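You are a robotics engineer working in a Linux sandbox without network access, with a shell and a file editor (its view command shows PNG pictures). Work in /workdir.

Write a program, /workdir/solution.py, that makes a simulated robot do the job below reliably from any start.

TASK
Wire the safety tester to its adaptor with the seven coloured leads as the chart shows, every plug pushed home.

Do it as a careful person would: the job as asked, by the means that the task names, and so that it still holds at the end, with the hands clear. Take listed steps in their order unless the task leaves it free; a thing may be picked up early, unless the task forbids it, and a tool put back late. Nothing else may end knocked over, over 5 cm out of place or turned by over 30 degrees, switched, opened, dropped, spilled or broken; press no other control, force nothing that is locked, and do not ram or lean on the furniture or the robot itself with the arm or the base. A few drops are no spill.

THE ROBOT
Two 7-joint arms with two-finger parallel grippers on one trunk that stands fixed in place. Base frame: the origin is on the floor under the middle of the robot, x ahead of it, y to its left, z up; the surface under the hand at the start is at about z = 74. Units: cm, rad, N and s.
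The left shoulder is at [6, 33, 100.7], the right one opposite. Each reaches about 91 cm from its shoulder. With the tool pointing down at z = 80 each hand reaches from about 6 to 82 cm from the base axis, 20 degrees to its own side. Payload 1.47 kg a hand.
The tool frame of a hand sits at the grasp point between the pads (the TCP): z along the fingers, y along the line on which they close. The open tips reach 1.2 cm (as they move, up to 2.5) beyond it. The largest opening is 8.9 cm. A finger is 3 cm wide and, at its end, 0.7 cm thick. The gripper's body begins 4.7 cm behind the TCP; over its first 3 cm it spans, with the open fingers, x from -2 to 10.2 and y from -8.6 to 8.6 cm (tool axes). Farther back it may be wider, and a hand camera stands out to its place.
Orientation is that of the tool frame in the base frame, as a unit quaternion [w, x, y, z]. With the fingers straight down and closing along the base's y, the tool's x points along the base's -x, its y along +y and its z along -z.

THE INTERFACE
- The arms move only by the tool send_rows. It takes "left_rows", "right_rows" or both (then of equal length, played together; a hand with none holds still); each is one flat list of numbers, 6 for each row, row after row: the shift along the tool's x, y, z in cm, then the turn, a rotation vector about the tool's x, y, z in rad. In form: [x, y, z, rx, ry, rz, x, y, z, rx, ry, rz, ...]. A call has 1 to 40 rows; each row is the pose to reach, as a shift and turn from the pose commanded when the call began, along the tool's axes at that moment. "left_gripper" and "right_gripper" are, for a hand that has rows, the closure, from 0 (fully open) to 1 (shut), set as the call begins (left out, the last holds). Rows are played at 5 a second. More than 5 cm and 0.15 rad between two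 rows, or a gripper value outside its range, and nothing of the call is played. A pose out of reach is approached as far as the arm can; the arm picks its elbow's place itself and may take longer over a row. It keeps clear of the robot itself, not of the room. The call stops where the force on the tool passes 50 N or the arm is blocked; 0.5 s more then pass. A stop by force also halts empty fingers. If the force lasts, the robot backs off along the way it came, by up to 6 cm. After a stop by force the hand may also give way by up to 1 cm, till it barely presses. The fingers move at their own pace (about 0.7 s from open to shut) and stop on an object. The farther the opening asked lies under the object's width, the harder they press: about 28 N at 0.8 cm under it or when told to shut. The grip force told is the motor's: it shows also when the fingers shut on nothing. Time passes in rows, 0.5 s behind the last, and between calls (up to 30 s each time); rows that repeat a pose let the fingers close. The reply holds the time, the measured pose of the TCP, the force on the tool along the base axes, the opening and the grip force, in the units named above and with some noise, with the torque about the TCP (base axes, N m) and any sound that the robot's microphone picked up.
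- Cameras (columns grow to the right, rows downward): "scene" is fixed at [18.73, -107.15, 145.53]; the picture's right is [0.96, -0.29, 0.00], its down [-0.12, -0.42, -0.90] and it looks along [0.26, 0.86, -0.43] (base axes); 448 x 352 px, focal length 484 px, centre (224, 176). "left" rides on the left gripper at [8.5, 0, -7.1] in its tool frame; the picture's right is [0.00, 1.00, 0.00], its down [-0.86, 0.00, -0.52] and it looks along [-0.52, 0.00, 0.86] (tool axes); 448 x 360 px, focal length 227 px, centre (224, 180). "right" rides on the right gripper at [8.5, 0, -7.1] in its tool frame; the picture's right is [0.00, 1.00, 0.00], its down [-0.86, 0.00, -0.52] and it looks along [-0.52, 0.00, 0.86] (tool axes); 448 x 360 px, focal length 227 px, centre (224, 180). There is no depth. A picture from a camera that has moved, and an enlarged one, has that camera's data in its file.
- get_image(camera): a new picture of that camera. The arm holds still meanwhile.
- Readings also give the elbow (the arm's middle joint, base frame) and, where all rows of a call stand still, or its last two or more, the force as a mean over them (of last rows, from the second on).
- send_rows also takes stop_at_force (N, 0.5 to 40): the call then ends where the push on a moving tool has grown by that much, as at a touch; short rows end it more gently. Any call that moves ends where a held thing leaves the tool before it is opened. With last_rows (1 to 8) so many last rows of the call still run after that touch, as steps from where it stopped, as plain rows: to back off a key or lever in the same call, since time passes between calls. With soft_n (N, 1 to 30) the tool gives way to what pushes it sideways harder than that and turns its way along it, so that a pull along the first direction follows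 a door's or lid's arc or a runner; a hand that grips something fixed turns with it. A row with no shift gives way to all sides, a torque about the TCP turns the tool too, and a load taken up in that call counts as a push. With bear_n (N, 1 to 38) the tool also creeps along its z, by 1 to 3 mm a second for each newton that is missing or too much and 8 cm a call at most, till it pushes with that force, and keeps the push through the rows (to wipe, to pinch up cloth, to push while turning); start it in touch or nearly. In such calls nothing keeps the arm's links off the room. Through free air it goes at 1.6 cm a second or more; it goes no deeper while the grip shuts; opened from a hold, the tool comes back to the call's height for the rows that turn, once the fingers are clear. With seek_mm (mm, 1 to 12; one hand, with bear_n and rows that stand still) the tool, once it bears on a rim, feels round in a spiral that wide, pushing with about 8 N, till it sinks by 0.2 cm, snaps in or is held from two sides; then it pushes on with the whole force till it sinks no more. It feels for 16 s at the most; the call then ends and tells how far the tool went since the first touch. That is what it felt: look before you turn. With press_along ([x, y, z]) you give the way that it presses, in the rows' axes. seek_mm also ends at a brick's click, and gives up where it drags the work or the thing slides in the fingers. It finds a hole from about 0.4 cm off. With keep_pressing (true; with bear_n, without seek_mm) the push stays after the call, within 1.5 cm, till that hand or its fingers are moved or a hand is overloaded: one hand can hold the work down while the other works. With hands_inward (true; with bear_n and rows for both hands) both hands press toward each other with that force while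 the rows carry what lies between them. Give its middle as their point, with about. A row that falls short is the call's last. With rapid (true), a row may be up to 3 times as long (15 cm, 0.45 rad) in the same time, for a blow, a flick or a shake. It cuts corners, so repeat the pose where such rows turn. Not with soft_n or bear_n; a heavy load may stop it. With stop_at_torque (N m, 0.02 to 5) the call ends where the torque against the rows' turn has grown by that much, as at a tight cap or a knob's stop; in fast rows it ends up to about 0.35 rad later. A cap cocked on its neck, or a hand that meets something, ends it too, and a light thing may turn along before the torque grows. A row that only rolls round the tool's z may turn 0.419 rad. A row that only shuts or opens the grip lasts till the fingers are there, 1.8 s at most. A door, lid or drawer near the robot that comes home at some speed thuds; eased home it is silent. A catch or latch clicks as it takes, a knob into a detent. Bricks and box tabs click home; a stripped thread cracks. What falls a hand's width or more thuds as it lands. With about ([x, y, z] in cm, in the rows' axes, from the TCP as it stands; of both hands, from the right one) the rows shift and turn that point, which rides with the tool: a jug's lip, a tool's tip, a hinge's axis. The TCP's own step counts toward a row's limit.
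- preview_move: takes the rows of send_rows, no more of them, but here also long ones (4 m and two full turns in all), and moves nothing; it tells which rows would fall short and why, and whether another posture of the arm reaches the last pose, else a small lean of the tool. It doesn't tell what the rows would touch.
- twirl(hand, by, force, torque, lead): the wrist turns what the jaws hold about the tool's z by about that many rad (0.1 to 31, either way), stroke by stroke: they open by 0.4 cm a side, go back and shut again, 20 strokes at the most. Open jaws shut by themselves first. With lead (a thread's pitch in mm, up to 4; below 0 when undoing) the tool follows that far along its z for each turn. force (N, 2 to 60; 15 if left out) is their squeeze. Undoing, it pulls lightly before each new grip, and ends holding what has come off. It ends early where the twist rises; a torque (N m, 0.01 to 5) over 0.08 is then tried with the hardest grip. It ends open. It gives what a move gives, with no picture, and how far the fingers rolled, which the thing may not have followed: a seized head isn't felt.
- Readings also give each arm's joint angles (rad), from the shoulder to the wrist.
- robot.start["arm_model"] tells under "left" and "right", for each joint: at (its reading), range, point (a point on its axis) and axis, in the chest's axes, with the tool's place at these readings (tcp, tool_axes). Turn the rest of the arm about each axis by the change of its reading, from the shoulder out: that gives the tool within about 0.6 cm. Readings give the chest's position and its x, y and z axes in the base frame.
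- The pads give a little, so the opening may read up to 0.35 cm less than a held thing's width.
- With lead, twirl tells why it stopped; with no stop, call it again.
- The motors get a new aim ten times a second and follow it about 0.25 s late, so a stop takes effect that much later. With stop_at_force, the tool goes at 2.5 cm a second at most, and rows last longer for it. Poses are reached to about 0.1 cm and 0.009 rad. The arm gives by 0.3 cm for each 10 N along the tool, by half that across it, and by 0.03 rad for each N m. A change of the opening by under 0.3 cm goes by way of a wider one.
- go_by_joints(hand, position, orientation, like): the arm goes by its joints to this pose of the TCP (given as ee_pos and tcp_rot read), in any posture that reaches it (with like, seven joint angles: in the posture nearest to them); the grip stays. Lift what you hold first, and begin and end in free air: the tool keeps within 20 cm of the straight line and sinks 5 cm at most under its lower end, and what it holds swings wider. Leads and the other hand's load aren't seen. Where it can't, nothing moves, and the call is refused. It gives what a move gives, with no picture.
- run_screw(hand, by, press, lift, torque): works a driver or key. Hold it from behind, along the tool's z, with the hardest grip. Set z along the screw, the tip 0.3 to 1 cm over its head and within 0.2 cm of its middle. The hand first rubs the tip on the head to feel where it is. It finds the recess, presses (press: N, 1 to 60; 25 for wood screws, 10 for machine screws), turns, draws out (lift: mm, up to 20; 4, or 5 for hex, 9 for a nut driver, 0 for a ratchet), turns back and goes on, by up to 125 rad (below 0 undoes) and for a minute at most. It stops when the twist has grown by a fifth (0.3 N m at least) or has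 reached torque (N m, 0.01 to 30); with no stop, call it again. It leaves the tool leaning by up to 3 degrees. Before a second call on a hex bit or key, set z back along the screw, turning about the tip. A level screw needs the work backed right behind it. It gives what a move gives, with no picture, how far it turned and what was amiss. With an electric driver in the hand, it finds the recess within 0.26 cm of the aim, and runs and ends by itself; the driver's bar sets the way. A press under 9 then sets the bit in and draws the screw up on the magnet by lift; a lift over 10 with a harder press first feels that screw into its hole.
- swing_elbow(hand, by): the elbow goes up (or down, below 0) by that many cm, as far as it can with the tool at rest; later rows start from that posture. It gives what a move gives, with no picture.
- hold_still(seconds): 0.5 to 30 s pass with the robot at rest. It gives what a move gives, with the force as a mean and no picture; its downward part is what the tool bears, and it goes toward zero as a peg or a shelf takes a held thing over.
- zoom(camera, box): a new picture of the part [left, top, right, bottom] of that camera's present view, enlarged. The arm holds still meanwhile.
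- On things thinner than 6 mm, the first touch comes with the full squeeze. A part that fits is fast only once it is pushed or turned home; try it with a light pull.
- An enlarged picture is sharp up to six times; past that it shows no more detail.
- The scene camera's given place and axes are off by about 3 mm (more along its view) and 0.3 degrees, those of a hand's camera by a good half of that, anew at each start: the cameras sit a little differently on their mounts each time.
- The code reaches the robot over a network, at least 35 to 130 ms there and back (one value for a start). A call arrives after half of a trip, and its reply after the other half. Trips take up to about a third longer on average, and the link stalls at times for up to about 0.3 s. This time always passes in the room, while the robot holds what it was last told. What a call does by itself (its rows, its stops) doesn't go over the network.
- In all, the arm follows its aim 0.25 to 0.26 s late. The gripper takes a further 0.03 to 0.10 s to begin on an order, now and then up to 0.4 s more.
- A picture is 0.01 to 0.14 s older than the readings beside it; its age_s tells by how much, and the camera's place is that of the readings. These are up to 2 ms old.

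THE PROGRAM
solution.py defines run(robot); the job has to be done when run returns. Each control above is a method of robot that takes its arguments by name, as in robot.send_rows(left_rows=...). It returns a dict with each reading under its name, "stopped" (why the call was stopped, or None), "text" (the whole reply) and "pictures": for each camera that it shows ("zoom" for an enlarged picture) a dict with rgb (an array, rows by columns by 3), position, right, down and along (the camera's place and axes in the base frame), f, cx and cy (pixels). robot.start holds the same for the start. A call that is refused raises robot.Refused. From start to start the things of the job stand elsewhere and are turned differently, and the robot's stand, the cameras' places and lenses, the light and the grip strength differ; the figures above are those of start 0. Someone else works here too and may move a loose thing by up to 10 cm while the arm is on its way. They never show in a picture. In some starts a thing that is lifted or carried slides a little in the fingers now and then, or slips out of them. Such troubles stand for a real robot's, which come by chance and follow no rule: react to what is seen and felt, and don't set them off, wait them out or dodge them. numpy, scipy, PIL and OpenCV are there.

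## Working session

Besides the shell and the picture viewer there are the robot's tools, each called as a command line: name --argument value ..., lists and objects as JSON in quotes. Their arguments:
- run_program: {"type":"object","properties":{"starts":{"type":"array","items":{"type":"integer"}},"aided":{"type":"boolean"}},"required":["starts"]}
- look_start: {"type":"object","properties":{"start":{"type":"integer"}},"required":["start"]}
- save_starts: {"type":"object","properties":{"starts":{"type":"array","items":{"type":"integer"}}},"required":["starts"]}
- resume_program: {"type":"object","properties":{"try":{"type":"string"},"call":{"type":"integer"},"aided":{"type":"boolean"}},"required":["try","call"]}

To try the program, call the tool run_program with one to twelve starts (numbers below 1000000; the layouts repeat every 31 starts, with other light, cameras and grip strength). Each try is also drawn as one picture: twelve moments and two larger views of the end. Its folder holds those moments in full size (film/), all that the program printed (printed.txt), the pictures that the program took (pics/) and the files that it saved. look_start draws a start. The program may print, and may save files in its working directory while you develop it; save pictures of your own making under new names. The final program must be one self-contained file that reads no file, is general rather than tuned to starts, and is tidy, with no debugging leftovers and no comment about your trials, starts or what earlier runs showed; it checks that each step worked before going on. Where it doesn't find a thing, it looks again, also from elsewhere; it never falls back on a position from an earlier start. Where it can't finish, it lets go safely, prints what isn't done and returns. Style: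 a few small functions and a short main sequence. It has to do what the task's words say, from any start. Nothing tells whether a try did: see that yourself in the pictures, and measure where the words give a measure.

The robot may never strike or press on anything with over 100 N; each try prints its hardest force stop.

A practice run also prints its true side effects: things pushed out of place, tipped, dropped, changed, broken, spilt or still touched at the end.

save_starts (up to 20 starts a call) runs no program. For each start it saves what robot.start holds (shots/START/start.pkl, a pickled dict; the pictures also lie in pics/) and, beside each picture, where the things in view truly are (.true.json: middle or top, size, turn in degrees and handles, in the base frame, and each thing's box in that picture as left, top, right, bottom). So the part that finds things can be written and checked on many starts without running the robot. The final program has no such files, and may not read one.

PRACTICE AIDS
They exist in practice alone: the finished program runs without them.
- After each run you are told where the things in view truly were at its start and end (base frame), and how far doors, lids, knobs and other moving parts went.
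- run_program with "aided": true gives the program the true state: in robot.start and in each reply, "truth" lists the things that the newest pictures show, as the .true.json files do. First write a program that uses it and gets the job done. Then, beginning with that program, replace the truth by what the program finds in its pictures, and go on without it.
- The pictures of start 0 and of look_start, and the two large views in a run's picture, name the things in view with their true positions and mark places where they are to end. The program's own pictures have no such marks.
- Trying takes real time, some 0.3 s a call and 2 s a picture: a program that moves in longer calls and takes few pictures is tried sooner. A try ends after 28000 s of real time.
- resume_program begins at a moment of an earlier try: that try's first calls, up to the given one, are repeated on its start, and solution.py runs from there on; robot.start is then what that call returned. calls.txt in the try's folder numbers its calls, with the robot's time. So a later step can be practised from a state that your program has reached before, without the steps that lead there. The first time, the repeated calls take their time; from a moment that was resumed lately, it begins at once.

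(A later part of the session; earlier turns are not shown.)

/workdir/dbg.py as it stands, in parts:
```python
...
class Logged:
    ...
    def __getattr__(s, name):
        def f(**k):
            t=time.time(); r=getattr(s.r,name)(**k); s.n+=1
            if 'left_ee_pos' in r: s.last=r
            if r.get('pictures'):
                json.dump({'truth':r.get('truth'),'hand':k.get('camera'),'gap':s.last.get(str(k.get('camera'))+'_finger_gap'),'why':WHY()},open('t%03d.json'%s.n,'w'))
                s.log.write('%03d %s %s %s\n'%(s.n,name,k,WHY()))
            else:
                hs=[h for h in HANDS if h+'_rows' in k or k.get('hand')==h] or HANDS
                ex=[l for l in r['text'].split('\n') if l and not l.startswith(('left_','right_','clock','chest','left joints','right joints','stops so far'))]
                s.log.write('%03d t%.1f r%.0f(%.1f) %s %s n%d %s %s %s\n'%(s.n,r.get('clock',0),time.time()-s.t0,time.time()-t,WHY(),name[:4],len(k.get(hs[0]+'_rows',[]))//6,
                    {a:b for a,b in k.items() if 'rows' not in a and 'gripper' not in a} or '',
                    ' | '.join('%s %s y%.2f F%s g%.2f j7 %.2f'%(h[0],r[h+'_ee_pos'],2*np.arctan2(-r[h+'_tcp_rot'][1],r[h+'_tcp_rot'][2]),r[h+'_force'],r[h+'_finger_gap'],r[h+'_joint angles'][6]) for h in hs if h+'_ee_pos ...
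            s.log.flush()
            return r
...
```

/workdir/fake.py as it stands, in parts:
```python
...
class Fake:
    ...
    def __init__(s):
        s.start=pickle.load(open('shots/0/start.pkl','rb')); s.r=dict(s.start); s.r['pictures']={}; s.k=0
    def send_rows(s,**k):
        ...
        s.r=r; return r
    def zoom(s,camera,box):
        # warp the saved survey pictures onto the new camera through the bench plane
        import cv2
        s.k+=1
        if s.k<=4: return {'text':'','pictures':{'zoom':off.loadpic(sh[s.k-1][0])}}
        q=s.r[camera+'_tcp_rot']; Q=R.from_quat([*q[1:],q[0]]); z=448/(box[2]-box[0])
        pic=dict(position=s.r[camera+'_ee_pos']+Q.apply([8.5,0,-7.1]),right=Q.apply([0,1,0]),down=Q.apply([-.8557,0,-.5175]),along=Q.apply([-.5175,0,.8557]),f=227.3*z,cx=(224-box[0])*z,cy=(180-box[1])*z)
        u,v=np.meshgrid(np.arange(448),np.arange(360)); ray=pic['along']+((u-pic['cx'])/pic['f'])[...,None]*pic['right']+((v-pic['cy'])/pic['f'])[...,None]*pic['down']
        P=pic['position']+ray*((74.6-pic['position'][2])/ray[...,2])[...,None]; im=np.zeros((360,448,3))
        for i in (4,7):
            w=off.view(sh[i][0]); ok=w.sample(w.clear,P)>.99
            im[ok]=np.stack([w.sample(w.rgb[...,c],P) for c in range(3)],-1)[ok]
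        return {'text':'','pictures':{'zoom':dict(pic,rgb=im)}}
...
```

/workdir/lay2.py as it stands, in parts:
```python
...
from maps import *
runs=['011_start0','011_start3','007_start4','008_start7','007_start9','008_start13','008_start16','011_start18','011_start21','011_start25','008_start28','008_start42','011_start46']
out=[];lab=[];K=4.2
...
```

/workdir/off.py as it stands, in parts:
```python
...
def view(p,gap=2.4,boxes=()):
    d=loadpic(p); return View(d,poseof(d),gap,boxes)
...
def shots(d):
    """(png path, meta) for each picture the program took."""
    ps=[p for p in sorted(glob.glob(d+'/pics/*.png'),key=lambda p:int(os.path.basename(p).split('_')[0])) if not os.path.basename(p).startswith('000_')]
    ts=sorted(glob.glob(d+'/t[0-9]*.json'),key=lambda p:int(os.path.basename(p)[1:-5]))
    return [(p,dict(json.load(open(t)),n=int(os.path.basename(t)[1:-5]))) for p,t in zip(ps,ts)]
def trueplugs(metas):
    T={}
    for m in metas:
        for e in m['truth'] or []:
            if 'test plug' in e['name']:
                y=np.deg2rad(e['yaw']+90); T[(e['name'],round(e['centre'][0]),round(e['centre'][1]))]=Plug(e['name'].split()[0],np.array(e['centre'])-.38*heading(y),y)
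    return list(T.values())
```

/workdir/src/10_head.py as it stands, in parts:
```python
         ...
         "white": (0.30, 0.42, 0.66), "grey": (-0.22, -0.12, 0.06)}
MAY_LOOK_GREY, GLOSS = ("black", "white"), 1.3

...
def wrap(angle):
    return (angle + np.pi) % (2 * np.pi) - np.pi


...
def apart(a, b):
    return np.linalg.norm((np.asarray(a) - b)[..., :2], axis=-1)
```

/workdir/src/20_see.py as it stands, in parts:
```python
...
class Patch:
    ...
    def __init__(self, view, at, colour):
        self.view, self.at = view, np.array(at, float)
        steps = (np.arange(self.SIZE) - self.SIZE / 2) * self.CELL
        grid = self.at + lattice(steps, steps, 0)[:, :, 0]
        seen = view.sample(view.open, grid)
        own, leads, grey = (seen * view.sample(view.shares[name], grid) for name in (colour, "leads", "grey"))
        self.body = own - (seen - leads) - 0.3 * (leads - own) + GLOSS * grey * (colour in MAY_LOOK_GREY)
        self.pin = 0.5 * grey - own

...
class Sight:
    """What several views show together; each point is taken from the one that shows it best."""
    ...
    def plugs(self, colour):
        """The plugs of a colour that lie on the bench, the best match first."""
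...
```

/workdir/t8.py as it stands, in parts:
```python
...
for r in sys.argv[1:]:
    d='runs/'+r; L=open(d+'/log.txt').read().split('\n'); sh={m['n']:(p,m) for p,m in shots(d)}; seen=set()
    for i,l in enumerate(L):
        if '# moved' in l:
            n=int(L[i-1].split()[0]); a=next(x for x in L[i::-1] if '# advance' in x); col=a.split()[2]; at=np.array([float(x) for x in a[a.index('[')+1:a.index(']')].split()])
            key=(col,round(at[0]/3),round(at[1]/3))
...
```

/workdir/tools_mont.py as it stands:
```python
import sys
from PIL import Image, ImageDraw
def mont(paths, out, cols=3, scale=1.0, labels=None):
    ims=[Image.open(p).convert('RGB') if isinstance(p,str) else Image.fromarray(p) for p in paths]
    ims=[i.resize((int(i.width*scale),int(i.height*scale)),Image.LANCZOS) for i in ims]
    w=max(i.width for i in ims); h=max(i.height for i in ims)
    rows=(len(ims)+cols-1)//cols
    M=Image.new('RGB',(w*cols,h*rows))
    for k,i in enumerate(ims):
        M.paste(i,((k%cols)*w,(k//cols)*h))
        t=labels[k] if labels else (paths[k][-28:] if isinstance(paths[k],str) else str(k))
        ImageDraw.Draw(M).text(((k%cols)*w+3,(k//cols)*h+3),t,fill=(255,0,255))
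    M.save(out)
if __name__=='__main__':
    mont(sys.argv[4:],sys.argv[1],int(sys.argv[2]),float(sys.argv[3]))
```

```bash
cd /workdir && cat > t10.py <<'E'
import off,sys
from off import *
from maps import surveys,getboxes
G=off.G
hov=[];sur=[]
for r in ['011_start0','011_start3','011_start18','011_start21','011_start25','011_start46']:
    d='runs/'+r; L=open(d+'/log.txt').read().split('\n'); sh={m['n']:(p,m) for p,m in shots(d)}
    for i,l in enumerate(L):
        if 'zoom' in l and 'fetch>hover' in l:
            a=next(x for x in L[i::-1] if '# advance' in x); col=a.split()[2]; at=np.array([float(x) for x in a[a.index('[')+1:a.index(']')].split()])
            if col in ('black','white'): hov.append((r,col,at,*sh[int(l.split()[0])]))
for r,col,at,p,m in hov:
    v=view(p,m['gap']); T=[t for t in trueplugs([m]) if t.colour==col and apart(t.at,at)<3]; o=[]
    for g in (0,.7,1.3):
        G['GLOSS']=g; s=Sight([v],at[:2]-12,at[:2]+12,True); f=min(s.plugs(col),key=lambda q:apart(q.at,at),default=None)
        o.append('   none        ' if f is None or apart(f.at,at)>2.5 else 'm%.2f'%f.match+(' e%.2f/%.2f'%(apart(f.at,T[0].at),abs(wrap(f.yaw-T[0].yaw))) if T else '           '))
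    print(r[4:],m['n'],col,' | '.join(o))
E
python3 t10.py | awk '{k=$1$3$4$5; if(!(k in s)){s[k]=1; print}}' | head -70
```

```text
start0 63 white m0.87            | m0.88            | m0.88           
start0 82 white m0.89            | m0.90            | m0.90           
start0 98 white m0.78            | m0.81            | m0.84           
start0 337 black m0.87 e0.35/0.01 | m0.89 e0.35/0.01 | m0.90 e0.35/0.01
start0 351 black m0.86 e0.26/0.01 | m0.88 e0.26/0.01 | m0.90 e0.20/0.01
start0 367 black m0.86 e0.56/0.01 | m0.88 e0.56/0.01 | m0.90 e0.56/0.01
start0 386 black m0.85 e0.41/0.02 | m0.87 e0.41/0.02 | m0.77 e0.58/0.04
start3 46 white m0.91            | m0.92            | m0.91           
start3 61 white m0.79            | m0.82            | m0.84           
start3 195 black m0.87 e0.17/0.02 | m0.89 e0.17/0.02 | m0.89 e0.21/0.02
start3 208 black m0.88 e0.09/0.01 | m0.89 e0.17/0.01 | m0.90 e0.17/0.01
start3 223 black m0.88 e0.05/0.01 | m0.86 e0.12/0.01 | m0.88 e0.12/0.01
start18 57 black m0.90 e0.09/0.01 | m0.91 e0.09/0.01 | m0.91 e0.09/0.01
start18 73 black m0.89 e0.41/0.00 | m0.90 e0.41/0.00 | m0.91 e0.44/0.00
start18 276 black m0.89 e0.21/0.03 | m0.87 e0.29/0.03 | m0.86 e0.34/0.01
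start18 291 white m0.69            | m0.68            | m0.70           
start18 315 white m0.85            | m0.86            | m0.86           
start18 335 white m0.88            | m0.89            | m0.86           
start18 351 white m0.90            | m0.90            | m0.91           
start18 370 white m0.86            | m0.88            | m0.89           
start18 386 white m0.82            | m0.86            | m0.88           
start18 405 white m0.89            | m0.90            | m0.90           
start21 529 black m0.85 e0.13/0.01 | m0.87 e0.13/0.01 | m0.89 e0.11/0.01
start21 543 black m0.84 e0.21/0.01 | m0.86 e0.16/0.03 | m0.88 e0.16/0.03
start21 557 black m0.64 e0.59/0.02 | m0.69 e0.59/0.02 | m0.73 e0.59/0.02
start21 564 black m0.88 e0.20/0.02 | m0.90 e0.20/0.02 | m0.91 e0.20/0.02
start21 583 black m0.85 e0.39/0.09 | m0.87 e0.39/0.09 | m0.86 e0.43/0.09
start21 601 black m0.86 e0.14/0.01 | m0.88 e0.14/0.01 | m0.90 e0.14/0.01
start25 287 white    none         |    none         |    none        
start25 349 black m0.86 e0.02/0.01 | m0.84 e0.09/0.01 | m0.87 e0.02/0.01
start25 362 black m0.87 e0.09/0.01 | m0.88 e0.09/0.01 | m0.89 e0.10/0.01
start25 376 black m0.86 e0.15/0.01 | m0.88 e0.14/0.01 | m0.89 e0.18/0.01
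start25 390 black m0.83 e0.11/0.00 | m0.85 e0.14/0.02 | m0.87 e0.11/0.00
start25 404 black m0.86 e0.06/0.00 | m0.88 e0.09/0.02 | m0.89 e0.09/0.02
start25 417 black m0.86 e0.05/0.01 | m0.87 e0.05/0.01 | m0.88 e0.12/0.01
start25 431 black m0.88 e0.13/0.00 | m0.89 e0.13/0.00 | m0.89 e0.18/0.00
start25 444 black    none         |    none         |    none        
start25 988 white m0.89            | m0.90            | m0.91           
start25 1008 white m0.88            | m0.89            | m0.90           
start46 43 white    none         |    none         |    none        
start46 68 white m0.84            | m0.85            | m0.87           
start46 81 white m0.89            | m0.91            | m0.90           
start46 97 white m0.83            | m0.85            | m0.86           
start46 142 black m0.87 e0.15/0.00 | m0.89 e0.15/0.00 | m0.90 e0.15/0.00
start46 159 black m0.86 e0.20/0.01 | m0.89 e0.20/0.01 | m0.90 e0.23/0.01
start46 174 black    none         | m0.48 e0.50/0.01 | m0.67 e0.37/0.01
start46 449 black m0.89 e0.23/0.02 | m0.90 e0.23/0.02 | m0.91 e0.23/0.02
start46 468 black m0.89 e0.37/0.01 | m0.90 e0.40/0.01 | m0.90 e0.40/0.01
start46 509 black m0.82 e0.22/0.00 | m0.84 e0.22/0.00 | m0.86 e0.25/0.00
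start46 521 black m0.85 e0.34/0.07 | m0.85 e0.34/0.07 | m0.85 e0.34/0.07
start46 540 black m0.46 e0.24/0.00 | m0.60 e0.24/0.00 | m0.71 e0.24/0.00
start46 559 black m0.47 e0.09/0.02 | m0.60 e0.15/0.02 | m0.71 e0.15/0.02
start46 578 black m0.59 e0.17/0.02 | m0.69 e0.19/0.00 | m0.77 e0.19/0.00
start46 597 black m0.78 e0.24/0.00 | m0.81 e0.24/0.00 | m0.83 e0.29/0.02
start46 616 black m0.46 e0.18/0.00 | m0.60 e0.18/0.00 | m0.71 e0.16/0.00
start46 635 black m0.74 e0.19/0.02 | m0.79 e0.19/0.02 | m0.82 e0.21/0.02
start46 654 black m0.35 e0.18/0.00 | m0.52 e0.21/0.00 | m0.67 e0.21/0.00
start46 661 black m0.51 e0.19/0.00 | m0.63 e0.19/0.00 | m0.74 e0.22/0.00
start46 691 black m0.58 e0.22/0.00 | m0.68 e0.22/0.00 | m0.76 e0.22/0.00
start46 710 black m0.67 e0.25/0.01 | m0.74 e0.25/0.01 | m0.79 e0.29/0.01
```

```bash
cd /workdir && sed -i 's/MAY_LOOK_GREY, GLOSS = ("black", "white"), 1.3/MAY_LOOK_GREY = ("black", "white")/' src/10_head.py && sed -i 's/ + GLOSS \* grey \* (colour in MAY_LOOK_GREY)/ + grey * (colour in MAY_LOOK_GREY)/' src/20_see.py && python3 - <<'E'
p='/workdir/dbg.py'; s=open(p).read()
s=s.replace("g%.2f j7 %.2f'","g%.2f j %s'").replace("r[h+'_joint angles'][6])","np.round(r[h+'_joint angles'],1)[[0,3,6]])")
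open(p,'w').write(s)
p='/workdir/fake.py'; s=open(p).read()
s=s.replace("    def zoom(","""    def go_by_joints(s,hand,position,orientation,like):
        s.r=dict(s.r); s.r[hand+'_ee_pos']=position; s.r[hand+'_tcp_rot']=orientation; s.r[hand+'_joint angles']=like; return s.r
    def zoom(""").replace("s.r['pictures']={}","s.r['pictures']={}; s.r['stopped']=None")
open(p,'w').write(s)
E
sh build.sh && time python3 fake.py runs/008_start13 1.2 3 && cut -c1-250 tmp/fake/log.txt | grep -v zoom | head -50
```

```text
Not plugged in: brown at the tester, brown at the adaptor, blue at the tester, blue at the adaptor, green at the tester, green at the adaptor, red at the tester, red at the adaptor, black at the tester, black at the adaptor, yellow at the tester, yellow at the adaptor, white at the tester, white at the adaptor
001 t0.0 r0(0.0) mend_posture>ask go_b n0 {'hand': 'left', 'position': [42.0, 20.0, 106.0], 'orientation': [0.0, -0.0, 1.0, 0.0], 'like': [0.35, -0.6, 0.25, 2.2, 0.1, 1.5, -2.6]} l [42.0, 20.0, 106.0] y0.00 F[-0.2, 0.7, 0.1] g8.90 j [ 0.4  2.2 -2.6] 
002 t0.0 r0(0.0) mend_posture>ask go_b n0 {'hand': 'right', 'position': [42.0, -20.0, 106.0], 'orientation': [0.0, -0.0, 1.0, 0.0], 'like': [0.35, -0.6, 0.25, 2.2, 0.1, 1.5, -2.6]} r [42.0, -20.0, 106.0] y0.00 F[0.8, 0.4, -1.1] g8.88 j [ 0.4  2.2 -2.
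003 t0.0 r0(0.0) locate_boxes>ask send n4  l [44.0, 15.0, 94.0] y-0.00 F[-0.2, 0.7, 0.1] g2.40 j [ 0.4  2.2 -2.6] | r [44.0, -15.0, 94.0] y-0.00 F[0.8, 0.4, -1.1] g2.40 j [ 0.4  2.2 -2.6] 
006 t0.0 r0(0.0) locate_boxes>approach>ask send n3  l [54.0, 12.0, 90.0] y-0.00 F[-0.2, 0.7, 0.1] g2.40 j [ 0.4  2.2 -2.6] | r [44.0, -18.0, 94.0] y0.00 F[0.8, 0.4, -1.1] g2.40 j [ 0.4  2.2 -2.6] 
008 t0.0 r0(0.0) locate_boxes>approach>ask send n3  l [54.0, 18.0, 91.0] y-0.00 F[-0.2, 0.7, 0.1] g2.40 j [ 0.4  2.2 -2.6] | r [54.0, -12.0, 90.0] y0.00 F[0.8, 0.4, -1.1] g2.40 j [ 0.4  2.2 -2.6] 
010 t0.0 r0(0.0) complete>step>survey>ask send n7  l [40.76, 21.0, 110.0] y-0.00 F[-0.2, 0.7, 0.1] g2.40 j [ 0.4  2.2 -2.6] | r [40.76, -21.0, 110.0] y-0.00 F[0.8, 0.4, -1.1] g2.40 j [ 0.4  2.2 -2.6] 
   # loose bro(56,5 -0.2 m0.8) bro(55,-0 -0.3 m0.8) blu(65,-34 0.0 m0.8) blu(66,-39 0.0 m0.8) gre(71,37 0.4 m0.8) gre(73,32 0.4 m0.4) red(51,-21 -0.6 m0.8) red(54,-17 -0.5 m0.8) bla(64,33 -0.5 m0.8) bla(61,29 -0.5 m0.8) yel(54,-13 0.0 m0.9) yel(52,-7
   # costs {'bro': 0.8, 'blu': 18.9, 'gre': 23.3, 'red': 11.8, 'bla': 23.4, 'yel': 5.0, 'whi': 7.6}
   # advance white left [64.6  14.35 74.6 ] -0.08 ready False ('left', 0) ['left'] stalls 0 fails 0 for brown tangled False
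015 t0.0 r3(0.0) complete>step>fetch>hover>approach>ask send n8  l [63.3, 14.45, 86.5] y-0.08 F[-0.2, 0.7, 0.1] g2.40 j [ 0.4  2.2 -2.6] 
   # close [64.72 14.29 74.6 ] -0.08 m0.86 clutter 0.026 covered False crowded False
017 t0.0 r3(0.0) complete>step>fetch>take>close_on>ask send n3  l [63.42, 14.39, 79.4] y-0.08 F[-0.2, 0.7, 0.1] g2.40 j [ 0.4  2.2 -2.6] 
018 t0.0 r3(0.0) complete>step>fetch>take>close_on>ask send n1 {'stop_at_force': 5} l [63.42, 14.39, 76.9] y-0.08 F[-0.2, 0.7, 0.1] g2.40 j [ 0.4  2.2 -2.6] 
019 t0.0 r3(0.0) complete>step>fetch>take>close_on>ask send n1  l [63.42, 14.39, 76.9] y-0.08 F[-0.2, 0.7, 0.1] g1.20 j [ 0.4  2.2 -2.6] 
   # close_on gap 1.20 [-0.2, 0.7, 0.1]
   # held own 0.97
021 t0.0 r4(0.0) complete>step>fetch>take>ask send n4  l [60.43, 14.63, 79.9] y-0.08 F[-0.2, 0.7, 0.1] g1.20 j [ 0.4  2.2 -2.6] 
022 t0.0 r4(0.0) e>step>fetch>lay_down>carry>approach>ask send n17  l [45.17, 12.76, 77.1] y0.70 F[-0.2, 0.7, 0.1] g1.20 j [ 0.4  2.2 -2.6] 
   # lay_down [45.17 12.76 76.9   0.7   0.  ] gap 1.20 True
023 t0.0 r4(0.0) complete>step>fetch>lay_down>let_go>ask send n1  l [45.17, 12.76, 77.1] y0.70 F[-0.2, 0.7, 0.1] g2.40 j [ 0.4  2.2 -2.6] 
024 t0.0 r4(0.0) complete>step>fetch>lay_down>let_go>ask send n4 {'stop_at_force': 5} l [45.17, 12.76, 91.0] y0.70 F[-0.2, 0.7, 0.1] g2.40 j [ 0.4  2.2 -2.6] 
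025 t0.0 r4(0.0) complete>step>survey>ask send n7  l [40.76, 21.0, 110.0] y0.00 F[-0.2, 0.7, 0.1] g2.40 j [ 0.4  2.2 -2.6] | r [40.76, -21.0, 110.0] y-0.00 F[0.8, 0.4, -1.1] g2.40 j [ 0.4  2.2 -2.6] 
   # loose bro(56,5 -0.2 m0.8) bro(55,-0 -0.3 m0.8) blu(65,-34 0.0 m0.8) blu(66,-39 0.0 m0.8) gre(71,37 0.4 m0.8) gre(73,32 0.4 m0.4) red(51,-21 -0.6 m0.8) red(54,-17 -0.5 m0.8) bla(64,33 -0.5 m0.8) bla(61,29 -0.5 m0.8) yel(54,-13 0.0 m0.9) yel(52,-7
   # costs {'bro': -13.2, 'blu': 18.9, 'gre': 23.3, 'red': 11.8, 'bla': 23.4, 'yel': 5.0, 'whi': 7.6}
   # advance white left [64.6  14.35 74.6 ] -0.08 ready False ('left', 0) ['left'] stalls 0 fails 0 for brown tangled False
030 t0.0 r6(0.0) complete>step>fetch>hover>approach>ask send n8  l [63.3, 14.45, 86.5] y-0.08 F[-0.2, 0.7, 0.1] g2.40 j [ 0.4  2.2 -2.6] 
   # close [64.72 14.29 74.6 ] -0.08 m0.86 clutter 0.026 covered False crowded False
032 t0.0 r7(0.0) complete>step>fetch>take>close_on>ask send n3  l [63.42, 14.39, 79.4] y-0.08 F[-0.2, 0.7, 0.1] g2.40 j [ 0.4  2.2 -2.6] 
033 t0.0 r7(0.0) complete>step>fetch>take>close_on>ask send n1 {'stop_at_force': 5} l [63.42, 14.39, 76.9] y-0.08 F[-0.2, 0.7, 0.1] g2.40 j [ 0.4  2.2 -2.6] 
034 t0.0 r7(0.0) complete>step>fetch>take>close_on>ask send n1  l [63.42, 14.39, 76.9] y-0.08 F[-0.2, 0.7, 0.1] g1.20 j [ 0.4  2.2 -2.6] 
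   # close_on gap 1.20 [-0.2, 0.7, 0.1]
   # held own 0.97
036 t0.0 r7(0.0) complete>step>fetch>take>ask send n4  l [60.43, 14.63, 79.9] y-0.08 F[-0.2, 0.7, 0.1] g1.20 j [ 0.4  2.2 -2.6] 
037 t0.0 r7(0.0) e>step>fetch>lay_down>carry>approach>ask send n17  l [45.17, 12.76, 77.1] y0.70 F[-0.2, 0.7, 0.1] g1.20 j [ 0.4  2.2 -2.6] 
   # lay_down [45.17 12.76 76.9   0.7   0.  ] gap 1.20 True
038 t0.0 r7(0.0) complete>step>fetch>lay_down>let_go>ask send n1  l [45.17, 12.76, 77.1] y0.70 F[-0.2, 0.7, 0.1] g2.40 j [ 0.4  2.2 -2.6] 
039 t0.0 r7(0.0) complete>step>fetch>lay_down>let_go>ask send n4 {'stop_at_force': 5} l [45.17, 12.76, 91.0] y0.70 F[-0.2, 0.7, 0.1] g2.40 j [ 0.4  2.2 -2.6] 
040 t0.0 r7(0.0) complete>step>survey>ask send n7  l [40.76, 21.0, 110.0] y0.00 F[-0.2, 0.7, 0.1] g2.40 j [ 0.4  2.2 -2.6] | r [40.76, -21.0, 110.0] y-0.00 F[0.8, 0.4, -1.1] g2.40 j [ 0.4  2.2 -2.6] 
   # loose bro(56,5 -0.2 m0.8) bro(55,-0 -0.3 m0.8) blu(65,-34 0.0 m0.8) blu(66,-39 0.0 m0.8) gre(71,37 0.4 m0.8) gre(73,32 0.4 m0.4) red(51,-21 -0.6 m0.8) red(54,-17 -0.5 m0.8) bla(64,33 -0.5 m0.8) bla(61,29 -0.5 m0.8) yel(54,-13 0.0 m0.9) yel(52,-7
   # costs {'bro': -13.2, 'blu': 18.9, 'gre': 23.3, 'red': 11.8, 'bla': 23.4, 'yel': 5.0, 'whi': 7.6}
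   # advance white left [64.6  14.35 74.6 ] -0.08 ready False ('left', 0) ['left'] stalls 0 fails 0 for brown tangled False
045 t0.0 r10(0.0) complete>step>fetch>hover>approach>ask send n8  l [63.3, 14.45, 86.5] y-0.08 F[-0.2, 0.7, 0.1] g2.40 j [ 0.4  2.2 -2.6] 
   # close [64.72 14.29 74.6 ] -0.08 m0.86 clutter 0.026 covered False crowded False
047 t0.0 r10(0.0) complete>step>fetch>take>close_on>ask send n3  l [63.42, 14.39, 79.4] y-0.08 F[-0.2, 0.7, 0.1] g2.40 j [ 0.4  2.2 -2.6] 
048 t0.0 r10(0.0) complete>step>fetch>take>close_on>ask send n1 {'stop_at_force': 5} l [63.42, 14.39, 76.9] y-0.08 F[-0.2, 0.7, 0.1] g2.40 j [ 0.4  2.2 -2.6] 
049 t0.0 r10(0.0) complete>step>fetch>take>close_on>ask send n1  l [63.42, 14.39, 76.9] y-0.08 F[-0.2, 0.7, 0.1] g1.20 j [ 0.4  2.2 -2.6] 
   # close_on gap 1.20 [-0.2, 0.7, 0.1]
   # held own 0.97
051 t0.0 r10(0.0) complete>step>fetch>take>ask send n4  l [60.43, 14.63, 79.9] y-0.08 F[-0.2, 0.7, 0.1] g1.20 j [ 0.4  2.2 -2.6] 
052 t0.0 r10(0.0) e>step>fetch>lay_down>carry>approach>ask send n17  l [45.17, 12.76, 77.1] y0.70 F[-0.2, 0.7, 0.1] g1.20 j [ 0.4  2.2 -2.6] 
real	0m10.969s
user	0m9.739s
sys	0m0.563s
```

run_program --starts '[0,3,4,7,9,13,16,18,21,25]' --aided true

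```text
start 0: the program ran to its end; ended at 1044 s after 578 calls; force stops 0; side effects: none; picture: runs/014_start0/film.png
truly, at the start (base frame, cm): brown test lead middle [41.2, 4.0, 74.2]; brown test plug middle [54.1, 8.4, 74.6], turned -82.0 degrees; brown test plug middle [54.8, 3.3, 74.6], turned -82.0 degrees; blue test lead middle [59.7, -20.0, 74.2]; blue test plug middle [71.6, -26.5, 74.6], turned -130.0 degrees; blue test plug middle [68.3, -30.5, 74.6], turned -130.0 degrees; green test lead middle [43.6, 29.0, 74.2]; green test plug middle [57.1, 30.9, 74.6], turned -93.0 degrees; green test plug middle [56.8, 25.7, 74.6], turned -93.0 degrees; red test lead middle [45.6, -15.2, 74.4]; red test plug middle [58.8, -11.8, 74.6], turned -79.0 degrees; red test plug middle [59.0, -16.8, 74.6], turned -90.0 degrees; black test lead middle [45.3, 42.9, 74.2]; black test plug middle [58.8, 44.3, 74.6], turned -95.0 degrees; black test plug middle [58.4, 39.1, 74.6], turned -95.0 degrees; yellow test lead middle [42.8, -9.2, 74.3]
truly, at the end (base frame, cm): brown test lead middle [52.9, 10.7, 75.7]; brown test plug middle [63.6, 25.4, 78.5], turned -90.0 degrees; brown test plug middle [63.6, -4.2, 78.5], turned -91.0 degrees; blue test lead middle [51.4, 11.0, 76.6]; blue test plug middle [63.6, 22.6, 78.5], turned -37.0 degrees; blue test plug middle [63.6, 1.4, 78.5], turned -90.0 degrees; green test lead middle [52.6, 5.2, 76.9]; green test plug middle [63.6, 19.8, 78.5], turned -90.0 degrees; green test plug middle [63.6, -9.8, 78.5], turned -90.0 degrees; red test lead middle [53.5, 3.2, 77.1]; red test plug middle [63.5, 17.0, 78.5], turned -102.0 degrees; red test plug middle [63.6, -1.4, 78.5], turned -90.0 degrees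; black test lead middle [52.6, -0.5, 76.6]; black test plug middle [63.6, 14.2, 78.5], turned -90.0 degrees; black test plug middle [63.6, -15.4, 78.5], turned -91.0 degrees; yellow test lead middle [52.8, 3.3, 76.1]
All fourteen plugs are home.

start 3: the program ran to its end; ended at 584 s after 348 calls; force stops 0; side effects: none; picture: runs/014_start3/film.png
truly, at the start (base frame, cm): brown test lead middle [44.0, 4.6, 74.3]; brown test plug middle [57.1, 8.5, 74.6], turned -86.0 degrees; brown test plug middle [57.5, 3.3, 74.6], turned -86.0 degrees; blue test lead middle [54.8, -34.9, 74.2]; blue test plug middle [67.7, -30.6, 74.6], turned -83.0 degrees; blue test plug middle [68.3, -35.7, 74.6], turned -83.0 degrees; green test lead middle [49.1, 30.0, 74.2]; green test plug middle [62.4, 31.6, 74.6], turned -95.0 degrees; green test plug middle [62.4, 26.4, 74.6], turned -94.0 degrees; red test lead middle [39.1, -16.9, 74.2]; red test plug middle [51.7, -11.9, 74.6], turned -79.0 degrees; red test plug middle [52.7, -17.0, 74.6], turned -79.0 degrees; black test lead middle [49.4, 40.9, 74.2]; black test plug middle [62.7, 43.8, 74.6], turned -89.0 degrees; black test plug middle [62.8, 38.6, 74.6], turned -89.0 degrees; yellow test lead middle [47.9, 2.7, 74.4]
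truly, at the end (base frame, cm): brown test lead middle [58.8, 10.2, 76.2]; brown test plug middle [68.6, 25.4, 78.5], turned -91.0 degrees; brown test plug middle [68.6, -4.2, 78.5], turned -90.0 degrees; blue test lead middle [56.3, 10.9, 77.3]; blue test plug middle [68.6, 22.6, 78.5], turned -90.0 degrees; blue test plug middle [68.6, 1.4, 78.5], turned -90.0 degrees; green test lead middle [58.0, 4.9, 77.5]; green test plug middle [68.6, 19.7, 78.5], turned -88.0 degrees; green test plug middle [68.6, -9.8, 78.5], turned -91.0 degrees; red test lead middle [56.0, 6.9, 76.4]; red test plug middle [68.6, 17.0, 78.5], turned -90.0 degrees; red test plug middle [68.6, -1.4, 78.5], turned -90.0 degrees; black test lead middle [57.7, 1.2, 77.9]; black test plug middle [68.6, 14.2, 78.5], turned -90.0 degrees; black test plug middle [68.6, -15.4, 78.5], turned -91.0 degrees; yellow test lead middle [58.1, 3.8, 78.1]
All fourteen plugs are home.

start 4: the program ran to its end; ended at 1281 s after 721 calls; force stops 0; side effects: none; picture: runs/014_start4/film.png
truly, at the start (base frame, cm): brown test lead middle [51.6, -0.3, 74.8]; brown test plug middle [64.8, -3.0, 74.6], turned -116.0 degrees; brown test plug middle [62.5, -7.7, 74.6], turned -116.0 degrees; blue test lead middle [57.2, -31.5, 74.2]; blue test plug middle [69.8, -36.6, 74.6], turned -123.0 degrees; blue test plug middle [67.0, -41.0, 74.6], turned -123.0 degrees; green test lead middle [50.5, 14.5, 74.2]; green test plug middle [63.0, 19.8, 74.6], turned -78.0 degrees; green test plug middle [64.1, 14.7, 74.6], turned -78.0 degrees; red test lead middle [42.0, -22.1, 74.2]; red test plug middle [54.6, -16.8, 74.6], turned -78.0 degrees; red test plug middle [55.7, -21.9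, 74.6], turned -78.0 degrees; black test lead middle [48.7, 25.6, 74.2]; black test plug middle [61.0, 31.3, 74.6], turned -76.0 degrees; black test plug middle [62.3, 26.3, 74.6], turned -76.0 degrees; yellow test lead middle [42.2, -6.9, 74.2]
truly, at the end (base frame, cm): brown test lead middle [58.4, 0.5, 76.1]; brown test plug middle [68.6, -14.2, 78.5], turned -90.0 degrees; brown test plug middle [68.6, 15.4, 78.5], turned 90.0 degrees; blue test lead middle [56.3, 1.5, 76.2]; blue test plug middle [68.6, 12.6, 78.5], turned -90.0 degrees; blue test plug middle [68.6, -8.6, 78.5], turned -90.0 degrees; green test lead middle [57.8, -5.2, 76.6]; green test plug middle [68.6, 9.8, 78.5], turned -97.0 degrees; green test plug middle [68.6, -19.8, 78.5], turned 83.0 degrees; red test lead middle [56.2, -3.0, 76.3]; red test plug middle [68.3, 7.0, 78.5], turned -90.0 degrees; red test plug middle [68.6, -11.4, 78.5], turned 47.0 degrees; black test lead middle [57.6, -10.5, 76.7]; black test plug middle [68.6, 4.2, 78.5], turned -90.0 degrees; black test plug middle [68.6, -25.4, 78.5], turned -90.0 degrees; yellow test lead middle [56.2, -7.0, 75.7]
All fourteen plugs are home.

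start 7: the program ran to its end; ended at 710 s after 400 calls; force stops 0; side effects: none; picture: runs/014_start7/film.png
truly, at the start (base frame, cm): brown test lead middle [27.7, -1.9, 74.2]; brown test plug middle [39.7, 4.6, 74.6], turned -73.0 degrees; brown test plug middle [41.2, -0.4, 74.6], turned -73.0 degrees; blue test lead middle [35.7, -38.4, 74.2]; blue test plug middle [47.5, -31.5, 74.6], turned -71.0 degrees; blue test plug middle [49.2, -36.4, 74.6], turned -71.0 degrees; green test lead middle [33.1, 15.4, 74.4]; green test plug middle [46.4, 21.7, 74.6], turned -75.0 degrees; green test plug middle [45.3, 16.8, 74.6], turned -73.0 degrees; red test lead middle [32.8, -25.0, 74.2]; red test plug middle [44.2, -17.5, 74.6], turned -68.0 degrees; red test plug middle [46.1, -22.3, 74.6], turned -68.0 degrees; black test lead middle [43.2, 34.1, 74.2]; black test plug middle [55.9, 38.9, 74.6], turned -81.0 degrees; black test plug middle [56.8, 33.7, 74.6], turned -81.0 degrees; yellow test lead middle [36.3, -11.4, 74.2]
truly, at the end (base frame, cm): brown test lead middle [42.6, 5.6, 76.4]; brown test plug middle [53.6, 20.4, 78.5], turned -90.0 degrees; brown test plug middle [53.6, -9.2, 78.5], turned -90.0 degrees; blue test lead middle [41.3, 6.8, 76.2]; blue test plug middle [53.6, 17.6, 78.5], turned -90.0 degrees; blue test plug middle [53.6, -3.6, 78.5], turned -90.0 degrees; green test lead middle [42.7, -0.5, 76.4]; green test plug middle [53.6, 14.8, 78.5], turned -90.0 degrees; green test plug middle [53.6, -14.8, 78.5], turned -90.0 degrees; red test lead middle [41.4, 1.7, 76.0]; red test plug middle [53.6, 12.0, 78.5], turned -79.0 degrees; red test plug middle [53.5, -6.4, 78.5], turned -92.0 degrees; black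 test lead middle [42.6, -5.3, 76.6]; black test plug middle [53.6, 9.2, 78.5], turned -90.0 degrees; black test plug middle [53.6, -20.4, 78.5], turned -90.0 degrees; yellow test lead middle [46.1, -8.3, 76.3]
All fourteen plugs are home.

start 9: the program ran to its end; ended at 552 s after 338 calls; force stops 0; side effects: none; picture: runs/014_start9/film.png
truly, at the start (base frame, cm): brown test lead middle [38.8, -12.5, 74.2]; brown test plug middle [50.7, -5.8, 74.6], turned -72.0 degrees; brown test plug middle [52.3, -10.8, 74.6], turned -72.0 degrees; blue test lead middle [36.4, -44.2, 74.2]; blue test plug middle [49.4, -40.2, 74.6], turned -84.0 degrees; blue test plug middle [49.9, -45.4, 74.6], turned -84.0 degrees; green test lead middle [56.4, 18.1, 74.3]; green test plug middle [67.7, 23.8, 74.6], turned -120.0 degrees; green test plug middle [65.1, 19.3, 74.6], turned -120.0 degrees; red test lead middle [43.5, -29.8, 74.2]; red test plug middle [57.2, -29.5, 74.6], turned -98.0 degrees; red test plug middle [56.0, -34.5, 74.6], turned -95.0 degrees; black test lead middle [43.9, 28.5, 74.2]; black test plug middle [57.4, 30.5, 74.6], turned -93.0 degrees; black test plug middle [57.1, 25.3, 74.6], turned -93.0 degrees; yellow test lead middle [37.9, -26.6, 74.4]
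truly, at the end (base frame, cm): brown test lead middle [52.8, -4.4, 75.8]; brown test plug middle [63.6, 10.4, 78.5], turned -90.0 degrees; brown test plug middle [63.6, -19.2, 78.5], turned -90.0 degrees; blue test lead middle [51.9, -5.9, 76.5]; blue test plug middle [63.6, 7.6, 78.5], turned -90.0 degrees; blue test plug middle [63.6, -13.6, 78.5], turned -90.0 degrees; green test lead middle [54.1, -10.7, 77.3]; green test plug middle [63.6, 4.8, 78.5], turned -89.0 degrees; green test plug middle [63.6, -24.8, 78.5], turned -90.0 degrees; red test lead middle [51.2, -7.3, 75.8]; red test plug middle [63.6, 2.0, 78.5], turned -91.0 degrees; red test plug middle [63.6, -16.4, 78.5], turned -89.0 degrees; black test lead middle [52.5, -15.3, 76.8]; black test plug middle [63.6, -0.8, 78.5], turned -90.0 degrees; black test plug middle [63.6, -30.4, 78.5], turned -90.0 degrees; yellow test lead middle [51.1, -12.4, 75.9]
All fourteen plugs are home.

start 13: the program ran to its end; ended at 795 s after 446 calls; force stops 0; side effects: none; picture: runs/014_start13/film.png
truly, at the start (base frame, cm): brown test lead middle [42.7, 5.6, 74.2]; brown test plug middle [55.7, 4.7, 74.6], turned -104.0 degrees; brown test plug middle [55.5, -0.6, 74.6], turned -110.0 degrees; blue test lead middle [52.1, -37.0, 74.2]; blue test plug middle [65.3, -33.6, 74.6], turned -87.0 degrees; blue test plug middle [65.6, -38.8, 74.6], turned -87.0 degrees; green test lead middle [61.8, 25.9, 74.4]; green test plug middle [70.8, 36.6, 74.6], turned -69.0 degrees; green test plug middle [72.7, 31.7, 74.6], turned -69.0 degrees; red test lead middle [41.5, -12.5, 74.3]; red test plug middle [54.4, -17.4, 74.6], turned -120.0 degrees; red test plug middle [51.4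, -21.5, 74.6], turned -124.0 degrees; black test lead middle [50.8, 37.5, 74.2]; black test plug middle [63.7, 33.2, 74.6], turned -120.0 degrees; black test plug middle [61.2, 28.6, 74.6], turned -120.0 degrees; yellow test lead middle [39.7, -10.5, 74.4]
truly, at the end (base frame, cm): brown test lead middle [58.1, 6.0, 75.7]; brown test plug middle [68.6, 20.4, 78.5], turned -90.0 degrees; brown test plug middle [68.6, -9.2, 78.5], turned -90.0 degrees; blue test lead middle [56.3, 6.5, 76.1]; blue test plug middle [68.6, 17.6, 78.5], turned -90.0 degrees; blue test plug middle [68.6, -3.6, 78.5], turned -90.0 degrees; green test lead middle [59.3, 0.7, 77.7]; green test plug middle [68.6, 14.8, 78.5], turned 91.0 degrees; green test plug middle [68.6, -14.8, 78.5], turned -129.0 degrees; red test lead middle [57.7, 0.3, 76.3]; red test plug middle [68.6, 12.0, 78.5], turned 89.0 degrees; red test plug middle [68.6, -6.4, 78.5], turned 65.0 degrees; black test lead middle [58.1, -5.7, 76.6]; black test plug middle [68.6, 9.2, 78.5], turned -90.0 degrees; black test plug middle [68.6, -20.4, 78.5], turned -90.0 degrees; yellow test lead middle [56.1, -2.1, 75.8]
All fourteen plugs are home.

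start 16: the program ran to its end; ended at 1179 s after 1060 calls; force stops 0; side effects: none; picture: runs/014_start16/film.png
truly, at the start (base frame, cm): brown test lead middle [41.3, -10.0, 74.2]; brown test plug middle [54.5, -13.1, 74.6], turned -114.0 degrees; brown test plug middle [52.4, -17.8, 74.6], turned -114.0 degrees; blue test lead middle [33.7, -51.8, 74.2]; blue test plug middle [44.6, -43.7, 74.6], turned -64.0 degrees; blue test plug middle [46.8, -48.4, 74.6], turned -65.0 degrees; green test lead middle [44.1, 1.7, 74.4]; green test plug middle [56.8, 7.2, 74.6], turned -77.0 degrees; green test plug middle [57.5, 1.9, 74.6], turned -76.0 degrees; red test lead middle [46.7, -42.3, 74.2]; red test plug middle [58.4, -35.3, 74.6], turned -70.0 degrees; red test plug middle [60.2, -40.2, 74.6], turned -70.0 degrees; black test lead middle [35.8, 7.7, 74.2]; black test plug middle [48.8, 11.6, 74.6], turned -84.0 degrees; black test plug middle [49.3, 6.5, 74.6], turned -83.0 degrees; yellow test lead middle [37.5, -21.9, 74.2]
truly, at the end (base frame, cm): brown test lead middle [54.7, -10.0, 77.3]; brown test plug middle [63.6, 5.4, 78.5], turned 90.0 degrees; brown test plug middle [63.6, -24.2, 78.5], turned -126.0 degrees; blue test lead middle [51.2, -8.3, 76.4]; blue test plug middle [63.6, 2.6, 78.5], turned -90.0 degrees; blue test plug middle [63.6, -18.6, 78.5], turned -90.0 degrees; green test lead middle [52.6, -14.5, 76.1]; green test plug middle [63.3, -0.2, 78.5], turned -91.0 degrees; green test plug middle [63.6, -29.8, 78.5], turned -90.0 degrees; red test lead middle [51.9, -14.7, 76.3]; red test plug middle [63.2, -3.0, 78.5], turned -90.0 degrees; red test plug middle [63.6, -21.4, 78.5], turned -89.0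 degrees; black test lead middle [52.7, -19.0, 77.8]; black test plug middle [63.6, -5.8, 78.5], turned -90.0 degrees; black test plug middle [63.6, -35.4, 78.5], turned -90.0 degrees; yellow test lead middle [51.2, -17.5, 75.6]
Not plugged in: white at the tester

start 18: the program ran to its end; ended at 2012 s after 1119 calls; force stops 1, the hardest at 50 N; side effects: none; picture: runs/014_start18/film.png
truly, at the start (base frame, cm): brown test lead middle [45.2, -4.7, 74.3]; brown test plug middle [58.9, -4.3, 74.6], turned -97.0 degrees; brown test plug middle [58.0, -9.1, 74.6], turned -100.0 degrees; blue test lead middle [62.7, -34.3, 74.2]; blue test plug middle [75.7, -38.5, 74.6], turned -119.0 degrees; blue test plug middle [73.1, -43.1, 74.6], turned -119.0 degrees; green test lead middle [48.5, 10.5, 74.2]; green test plug middle [58.8, 19.4, 74.6], turned -59.0 degrees; green test plug middle [61.4, 14.9, 74.6], turned -62.0 degrees; red test lead middle [35.9, -13.5, 74.0]; red test plug middle [49.1, -10.3, 74.6], turned -87.0 degrees; red test plug middle [49.3, -15.5, 74.6], turned -87.0 degrees; black test lead middle [54.5, 24.4, 74.2]; black test plug middle [67.3, 28.8, 74.6], turned -82.0 degrees; black test plug middle [68.1, 23.7, 74.6], turned -82.0 degrees; yellow test lead middle [44.0, -14.6, 74.3]
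truly, at the end (base frame, cm): brown test lead middle [58.3, 0.8, 76.6]; brown test plug middle [68.6, 15.4, 78.5], turned -74.0 degrees; brown test plug middle [68.6, -14.2, 78.5], turned 40.0 degrees; blue test lead middle [57.5, -0.3, 76.7]; blue test plug middle [68.5, 12.6, 78.5], turned -97.0 degrees; blue test plug middle [68.6, -8.6, 78.5], turned -71.0 degrees; green test lead middle [58.3, -6.3, 77.4]; green test plug middle [68.5, 9.8, 78.5], turned -90.0 degrees; green test plug middle [68.6, -19.8, 78.5], turned 126.0 degrees; red test lead middle [35.5, 1.4, 73.3]; red test plug middle [50.2, 11.6, 74.6], turned -69.0 degrees; red test plug middle [42.5, -12.3, 74.6], turned -104.0 degrees; black test lead middle [48.1, 4.4, 76.0]; black test plug middle [68.6, 4.2, 78.5], turned -90.0 degrees; black test plug middle [46.5, 1.3, 74.7], turned -53.0 degrees; yellow test lead middle [54.5, 0.5, 76.5]
Not plugged in: red at the tester, red at the adaptor, black at the adaptor, yellow at the adaptor, white at the tester, white at the adaptor

start 21: the program ran to its end; ended at 1359 s after 699 calls; force stops 0; side effects: none; picture: runs/014_start21/film.png
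truly, at the start (base frame, cm): brown test lead middle [42.1, -12.5, 74.3]; brown test plug middle [51.6, -2.8, 74.6], turned -57.0 degrees; brown test plug middle [54.6, -7.0, 74.6], turned -55.0 degrees; blue test lead middle [38.9, -38.1, 74.4]; blue test plug middle [52.3, -37.3, 74.6], turned -95.0 degrees; blue test plug middle [52.0, -42.6, 74.6], turned -95.0 degrees; green test lead middle [39.2, 14.8, 74.3]; green test plug middle [52.2, 19.3, 74.6], turned -82.0 degrees; green test plug middle [52.7, 14.0, 74.6], turned -81.0 degrees; red test lead middle [38.3, -30.3, 74.2]; red test plug middle [50.0, -23.7, 74.6], turned -70.0 degrees; red test plug middle [51.9, -28.4, 74.6], turned -80.0 degrees; black test lead middle [29.8, 23.1, 74.2]; black test plug middle [42.9, 27.0, 74.6], turned -85.0 degrees; black test plug middle [43.4, 21.8, 74.6], turned -85.0 degrees; yellow test lead middle [37.8, -8.9, 74.3]
truly, at the end (base frame, cm): brown test lead middle [49.7, 0.4, 76.1]; brown test plug middle [58.5, 15.4, 78.5], turned -89.0 degrees; brown test plug middle [58.6, -14.2, 78.5], turned -90.0 degrees; blue test lead middle [47.0, 0.8, 78.0]; blue test plug middle [58.5, 12.6, 78.5], turned -90.0 degrees; blue test plug middle [58.6, -8.6, 78.5], turned -90.0 degrees; green test lead middle [50.9, -6.3, 76.8]; green test plug middle [58.6, 9.8, 78.5], turned 90.0 degrees; green test plug middle [58.6, -19.8, 78.5], turned -90.0 degrees; red test lead middle [47.0, -3.9, 76.3]; red test plug middle [58.6, 7.0, 78.5], turned -90.0 degrees; red test plug middle [58.6, -11.4, 78.5], turned -90.0 degrees; black test lead middle [47.7, -10.7, 76.1]; black test plug middle [58.6, 4.2, 78.5], turned -90.0 degrees; black test plug middle [58.6, -25.4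, 78.5], turned -90.0 degrees; yellow test lead middle [48.4, -6.7, 79.0]
All fourteen plugs are home.

start 25: the program ran to its end; ended at 942 s after 534 calls; force stops 0; side effects: none; picture: runs/014_start25/film.png
truly, at the start (base frame, cm): brown test lead middle [40.6, -1.0, 74.3]; brown test plug middle [52.6, 5.4, 74.6], turned -72.0 degrees; brown test plug middle [54.1, 0.5, 74.6], turned -72.0 degrees; blue test lead middle [48.1, -22.3, 74.2]; blue test plug middle [61.7, -22.4, 74.6], turned -102.0 degrees; blue test plug middle [60.7, -27.5, 74.6], turned -102.0 degrees; green test lead middle [55.1, 44.9, 74.2]; green test plug middle [67.7, 40.0, 74.6], turned -124.0 degrees; green test plug middle [64.8, 35.6, 74.6], turned -124.0 degrees; red test lead middle [36.4, -9.0, 74.3]; red test plug middle [49.3, -5.6, 74.6], turned -80.0 degrees; red test plug middle [50.1, -10.6, 74.6], turned -87.0 degrees; black test lead middle [43.5, 31.4, 74.2]; black test plug middle [55.0, 38.6, 74.6], turned -69.0 degrees; black test plug middle [56.9, 33.8, 74.6], turned -69.0 degrees; yellow test lead middle [44.7, -7.4, 74.5]
truly, at the end (base frame, cm): brown test lead middle [52.8, 10.3, 75.7]; brown test plug middle [63.6, 25.4, 78.5], turned -90.0 degrees; brown test plug middle [63.6, -4.2, 78.5], turned -90.0 degrees; blue test lead middle [51.3, 11.6, 76.1]; blue test plug middle [63.6, 22.6, 78.5], turned -90.0 degrees; blue test plug middle [63.6, 1.4, 78.5], turned -90.0 degrees; green test lead middle [52.5, 5.2, 76.6]; green test plug middle [63.6, 19.8, 78.5], turned -90.0 degrees; green test plug middle [63.6, -9.8, 78.5], turned -91.0 degrees; red test lead middle [52.9, 3.5, 76.0]; red test plug middle [63.6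, 17.0, 78.5], turned -90.0 degrees; red test plug middle [63.6, -1.4, 78.5], turned -90.0 degrees; black test lead middle [52.8, 0.7, 76.6]; black test plug middle [63.6, 14.2, 78.5], turned -90.0 degrees; black test plug middle [63.6, -15.4, 78.5], turned -90.0 degrees; yellow test lead middle [51.1, 2.1, 75.9]
All fourteen plugs are home.
```

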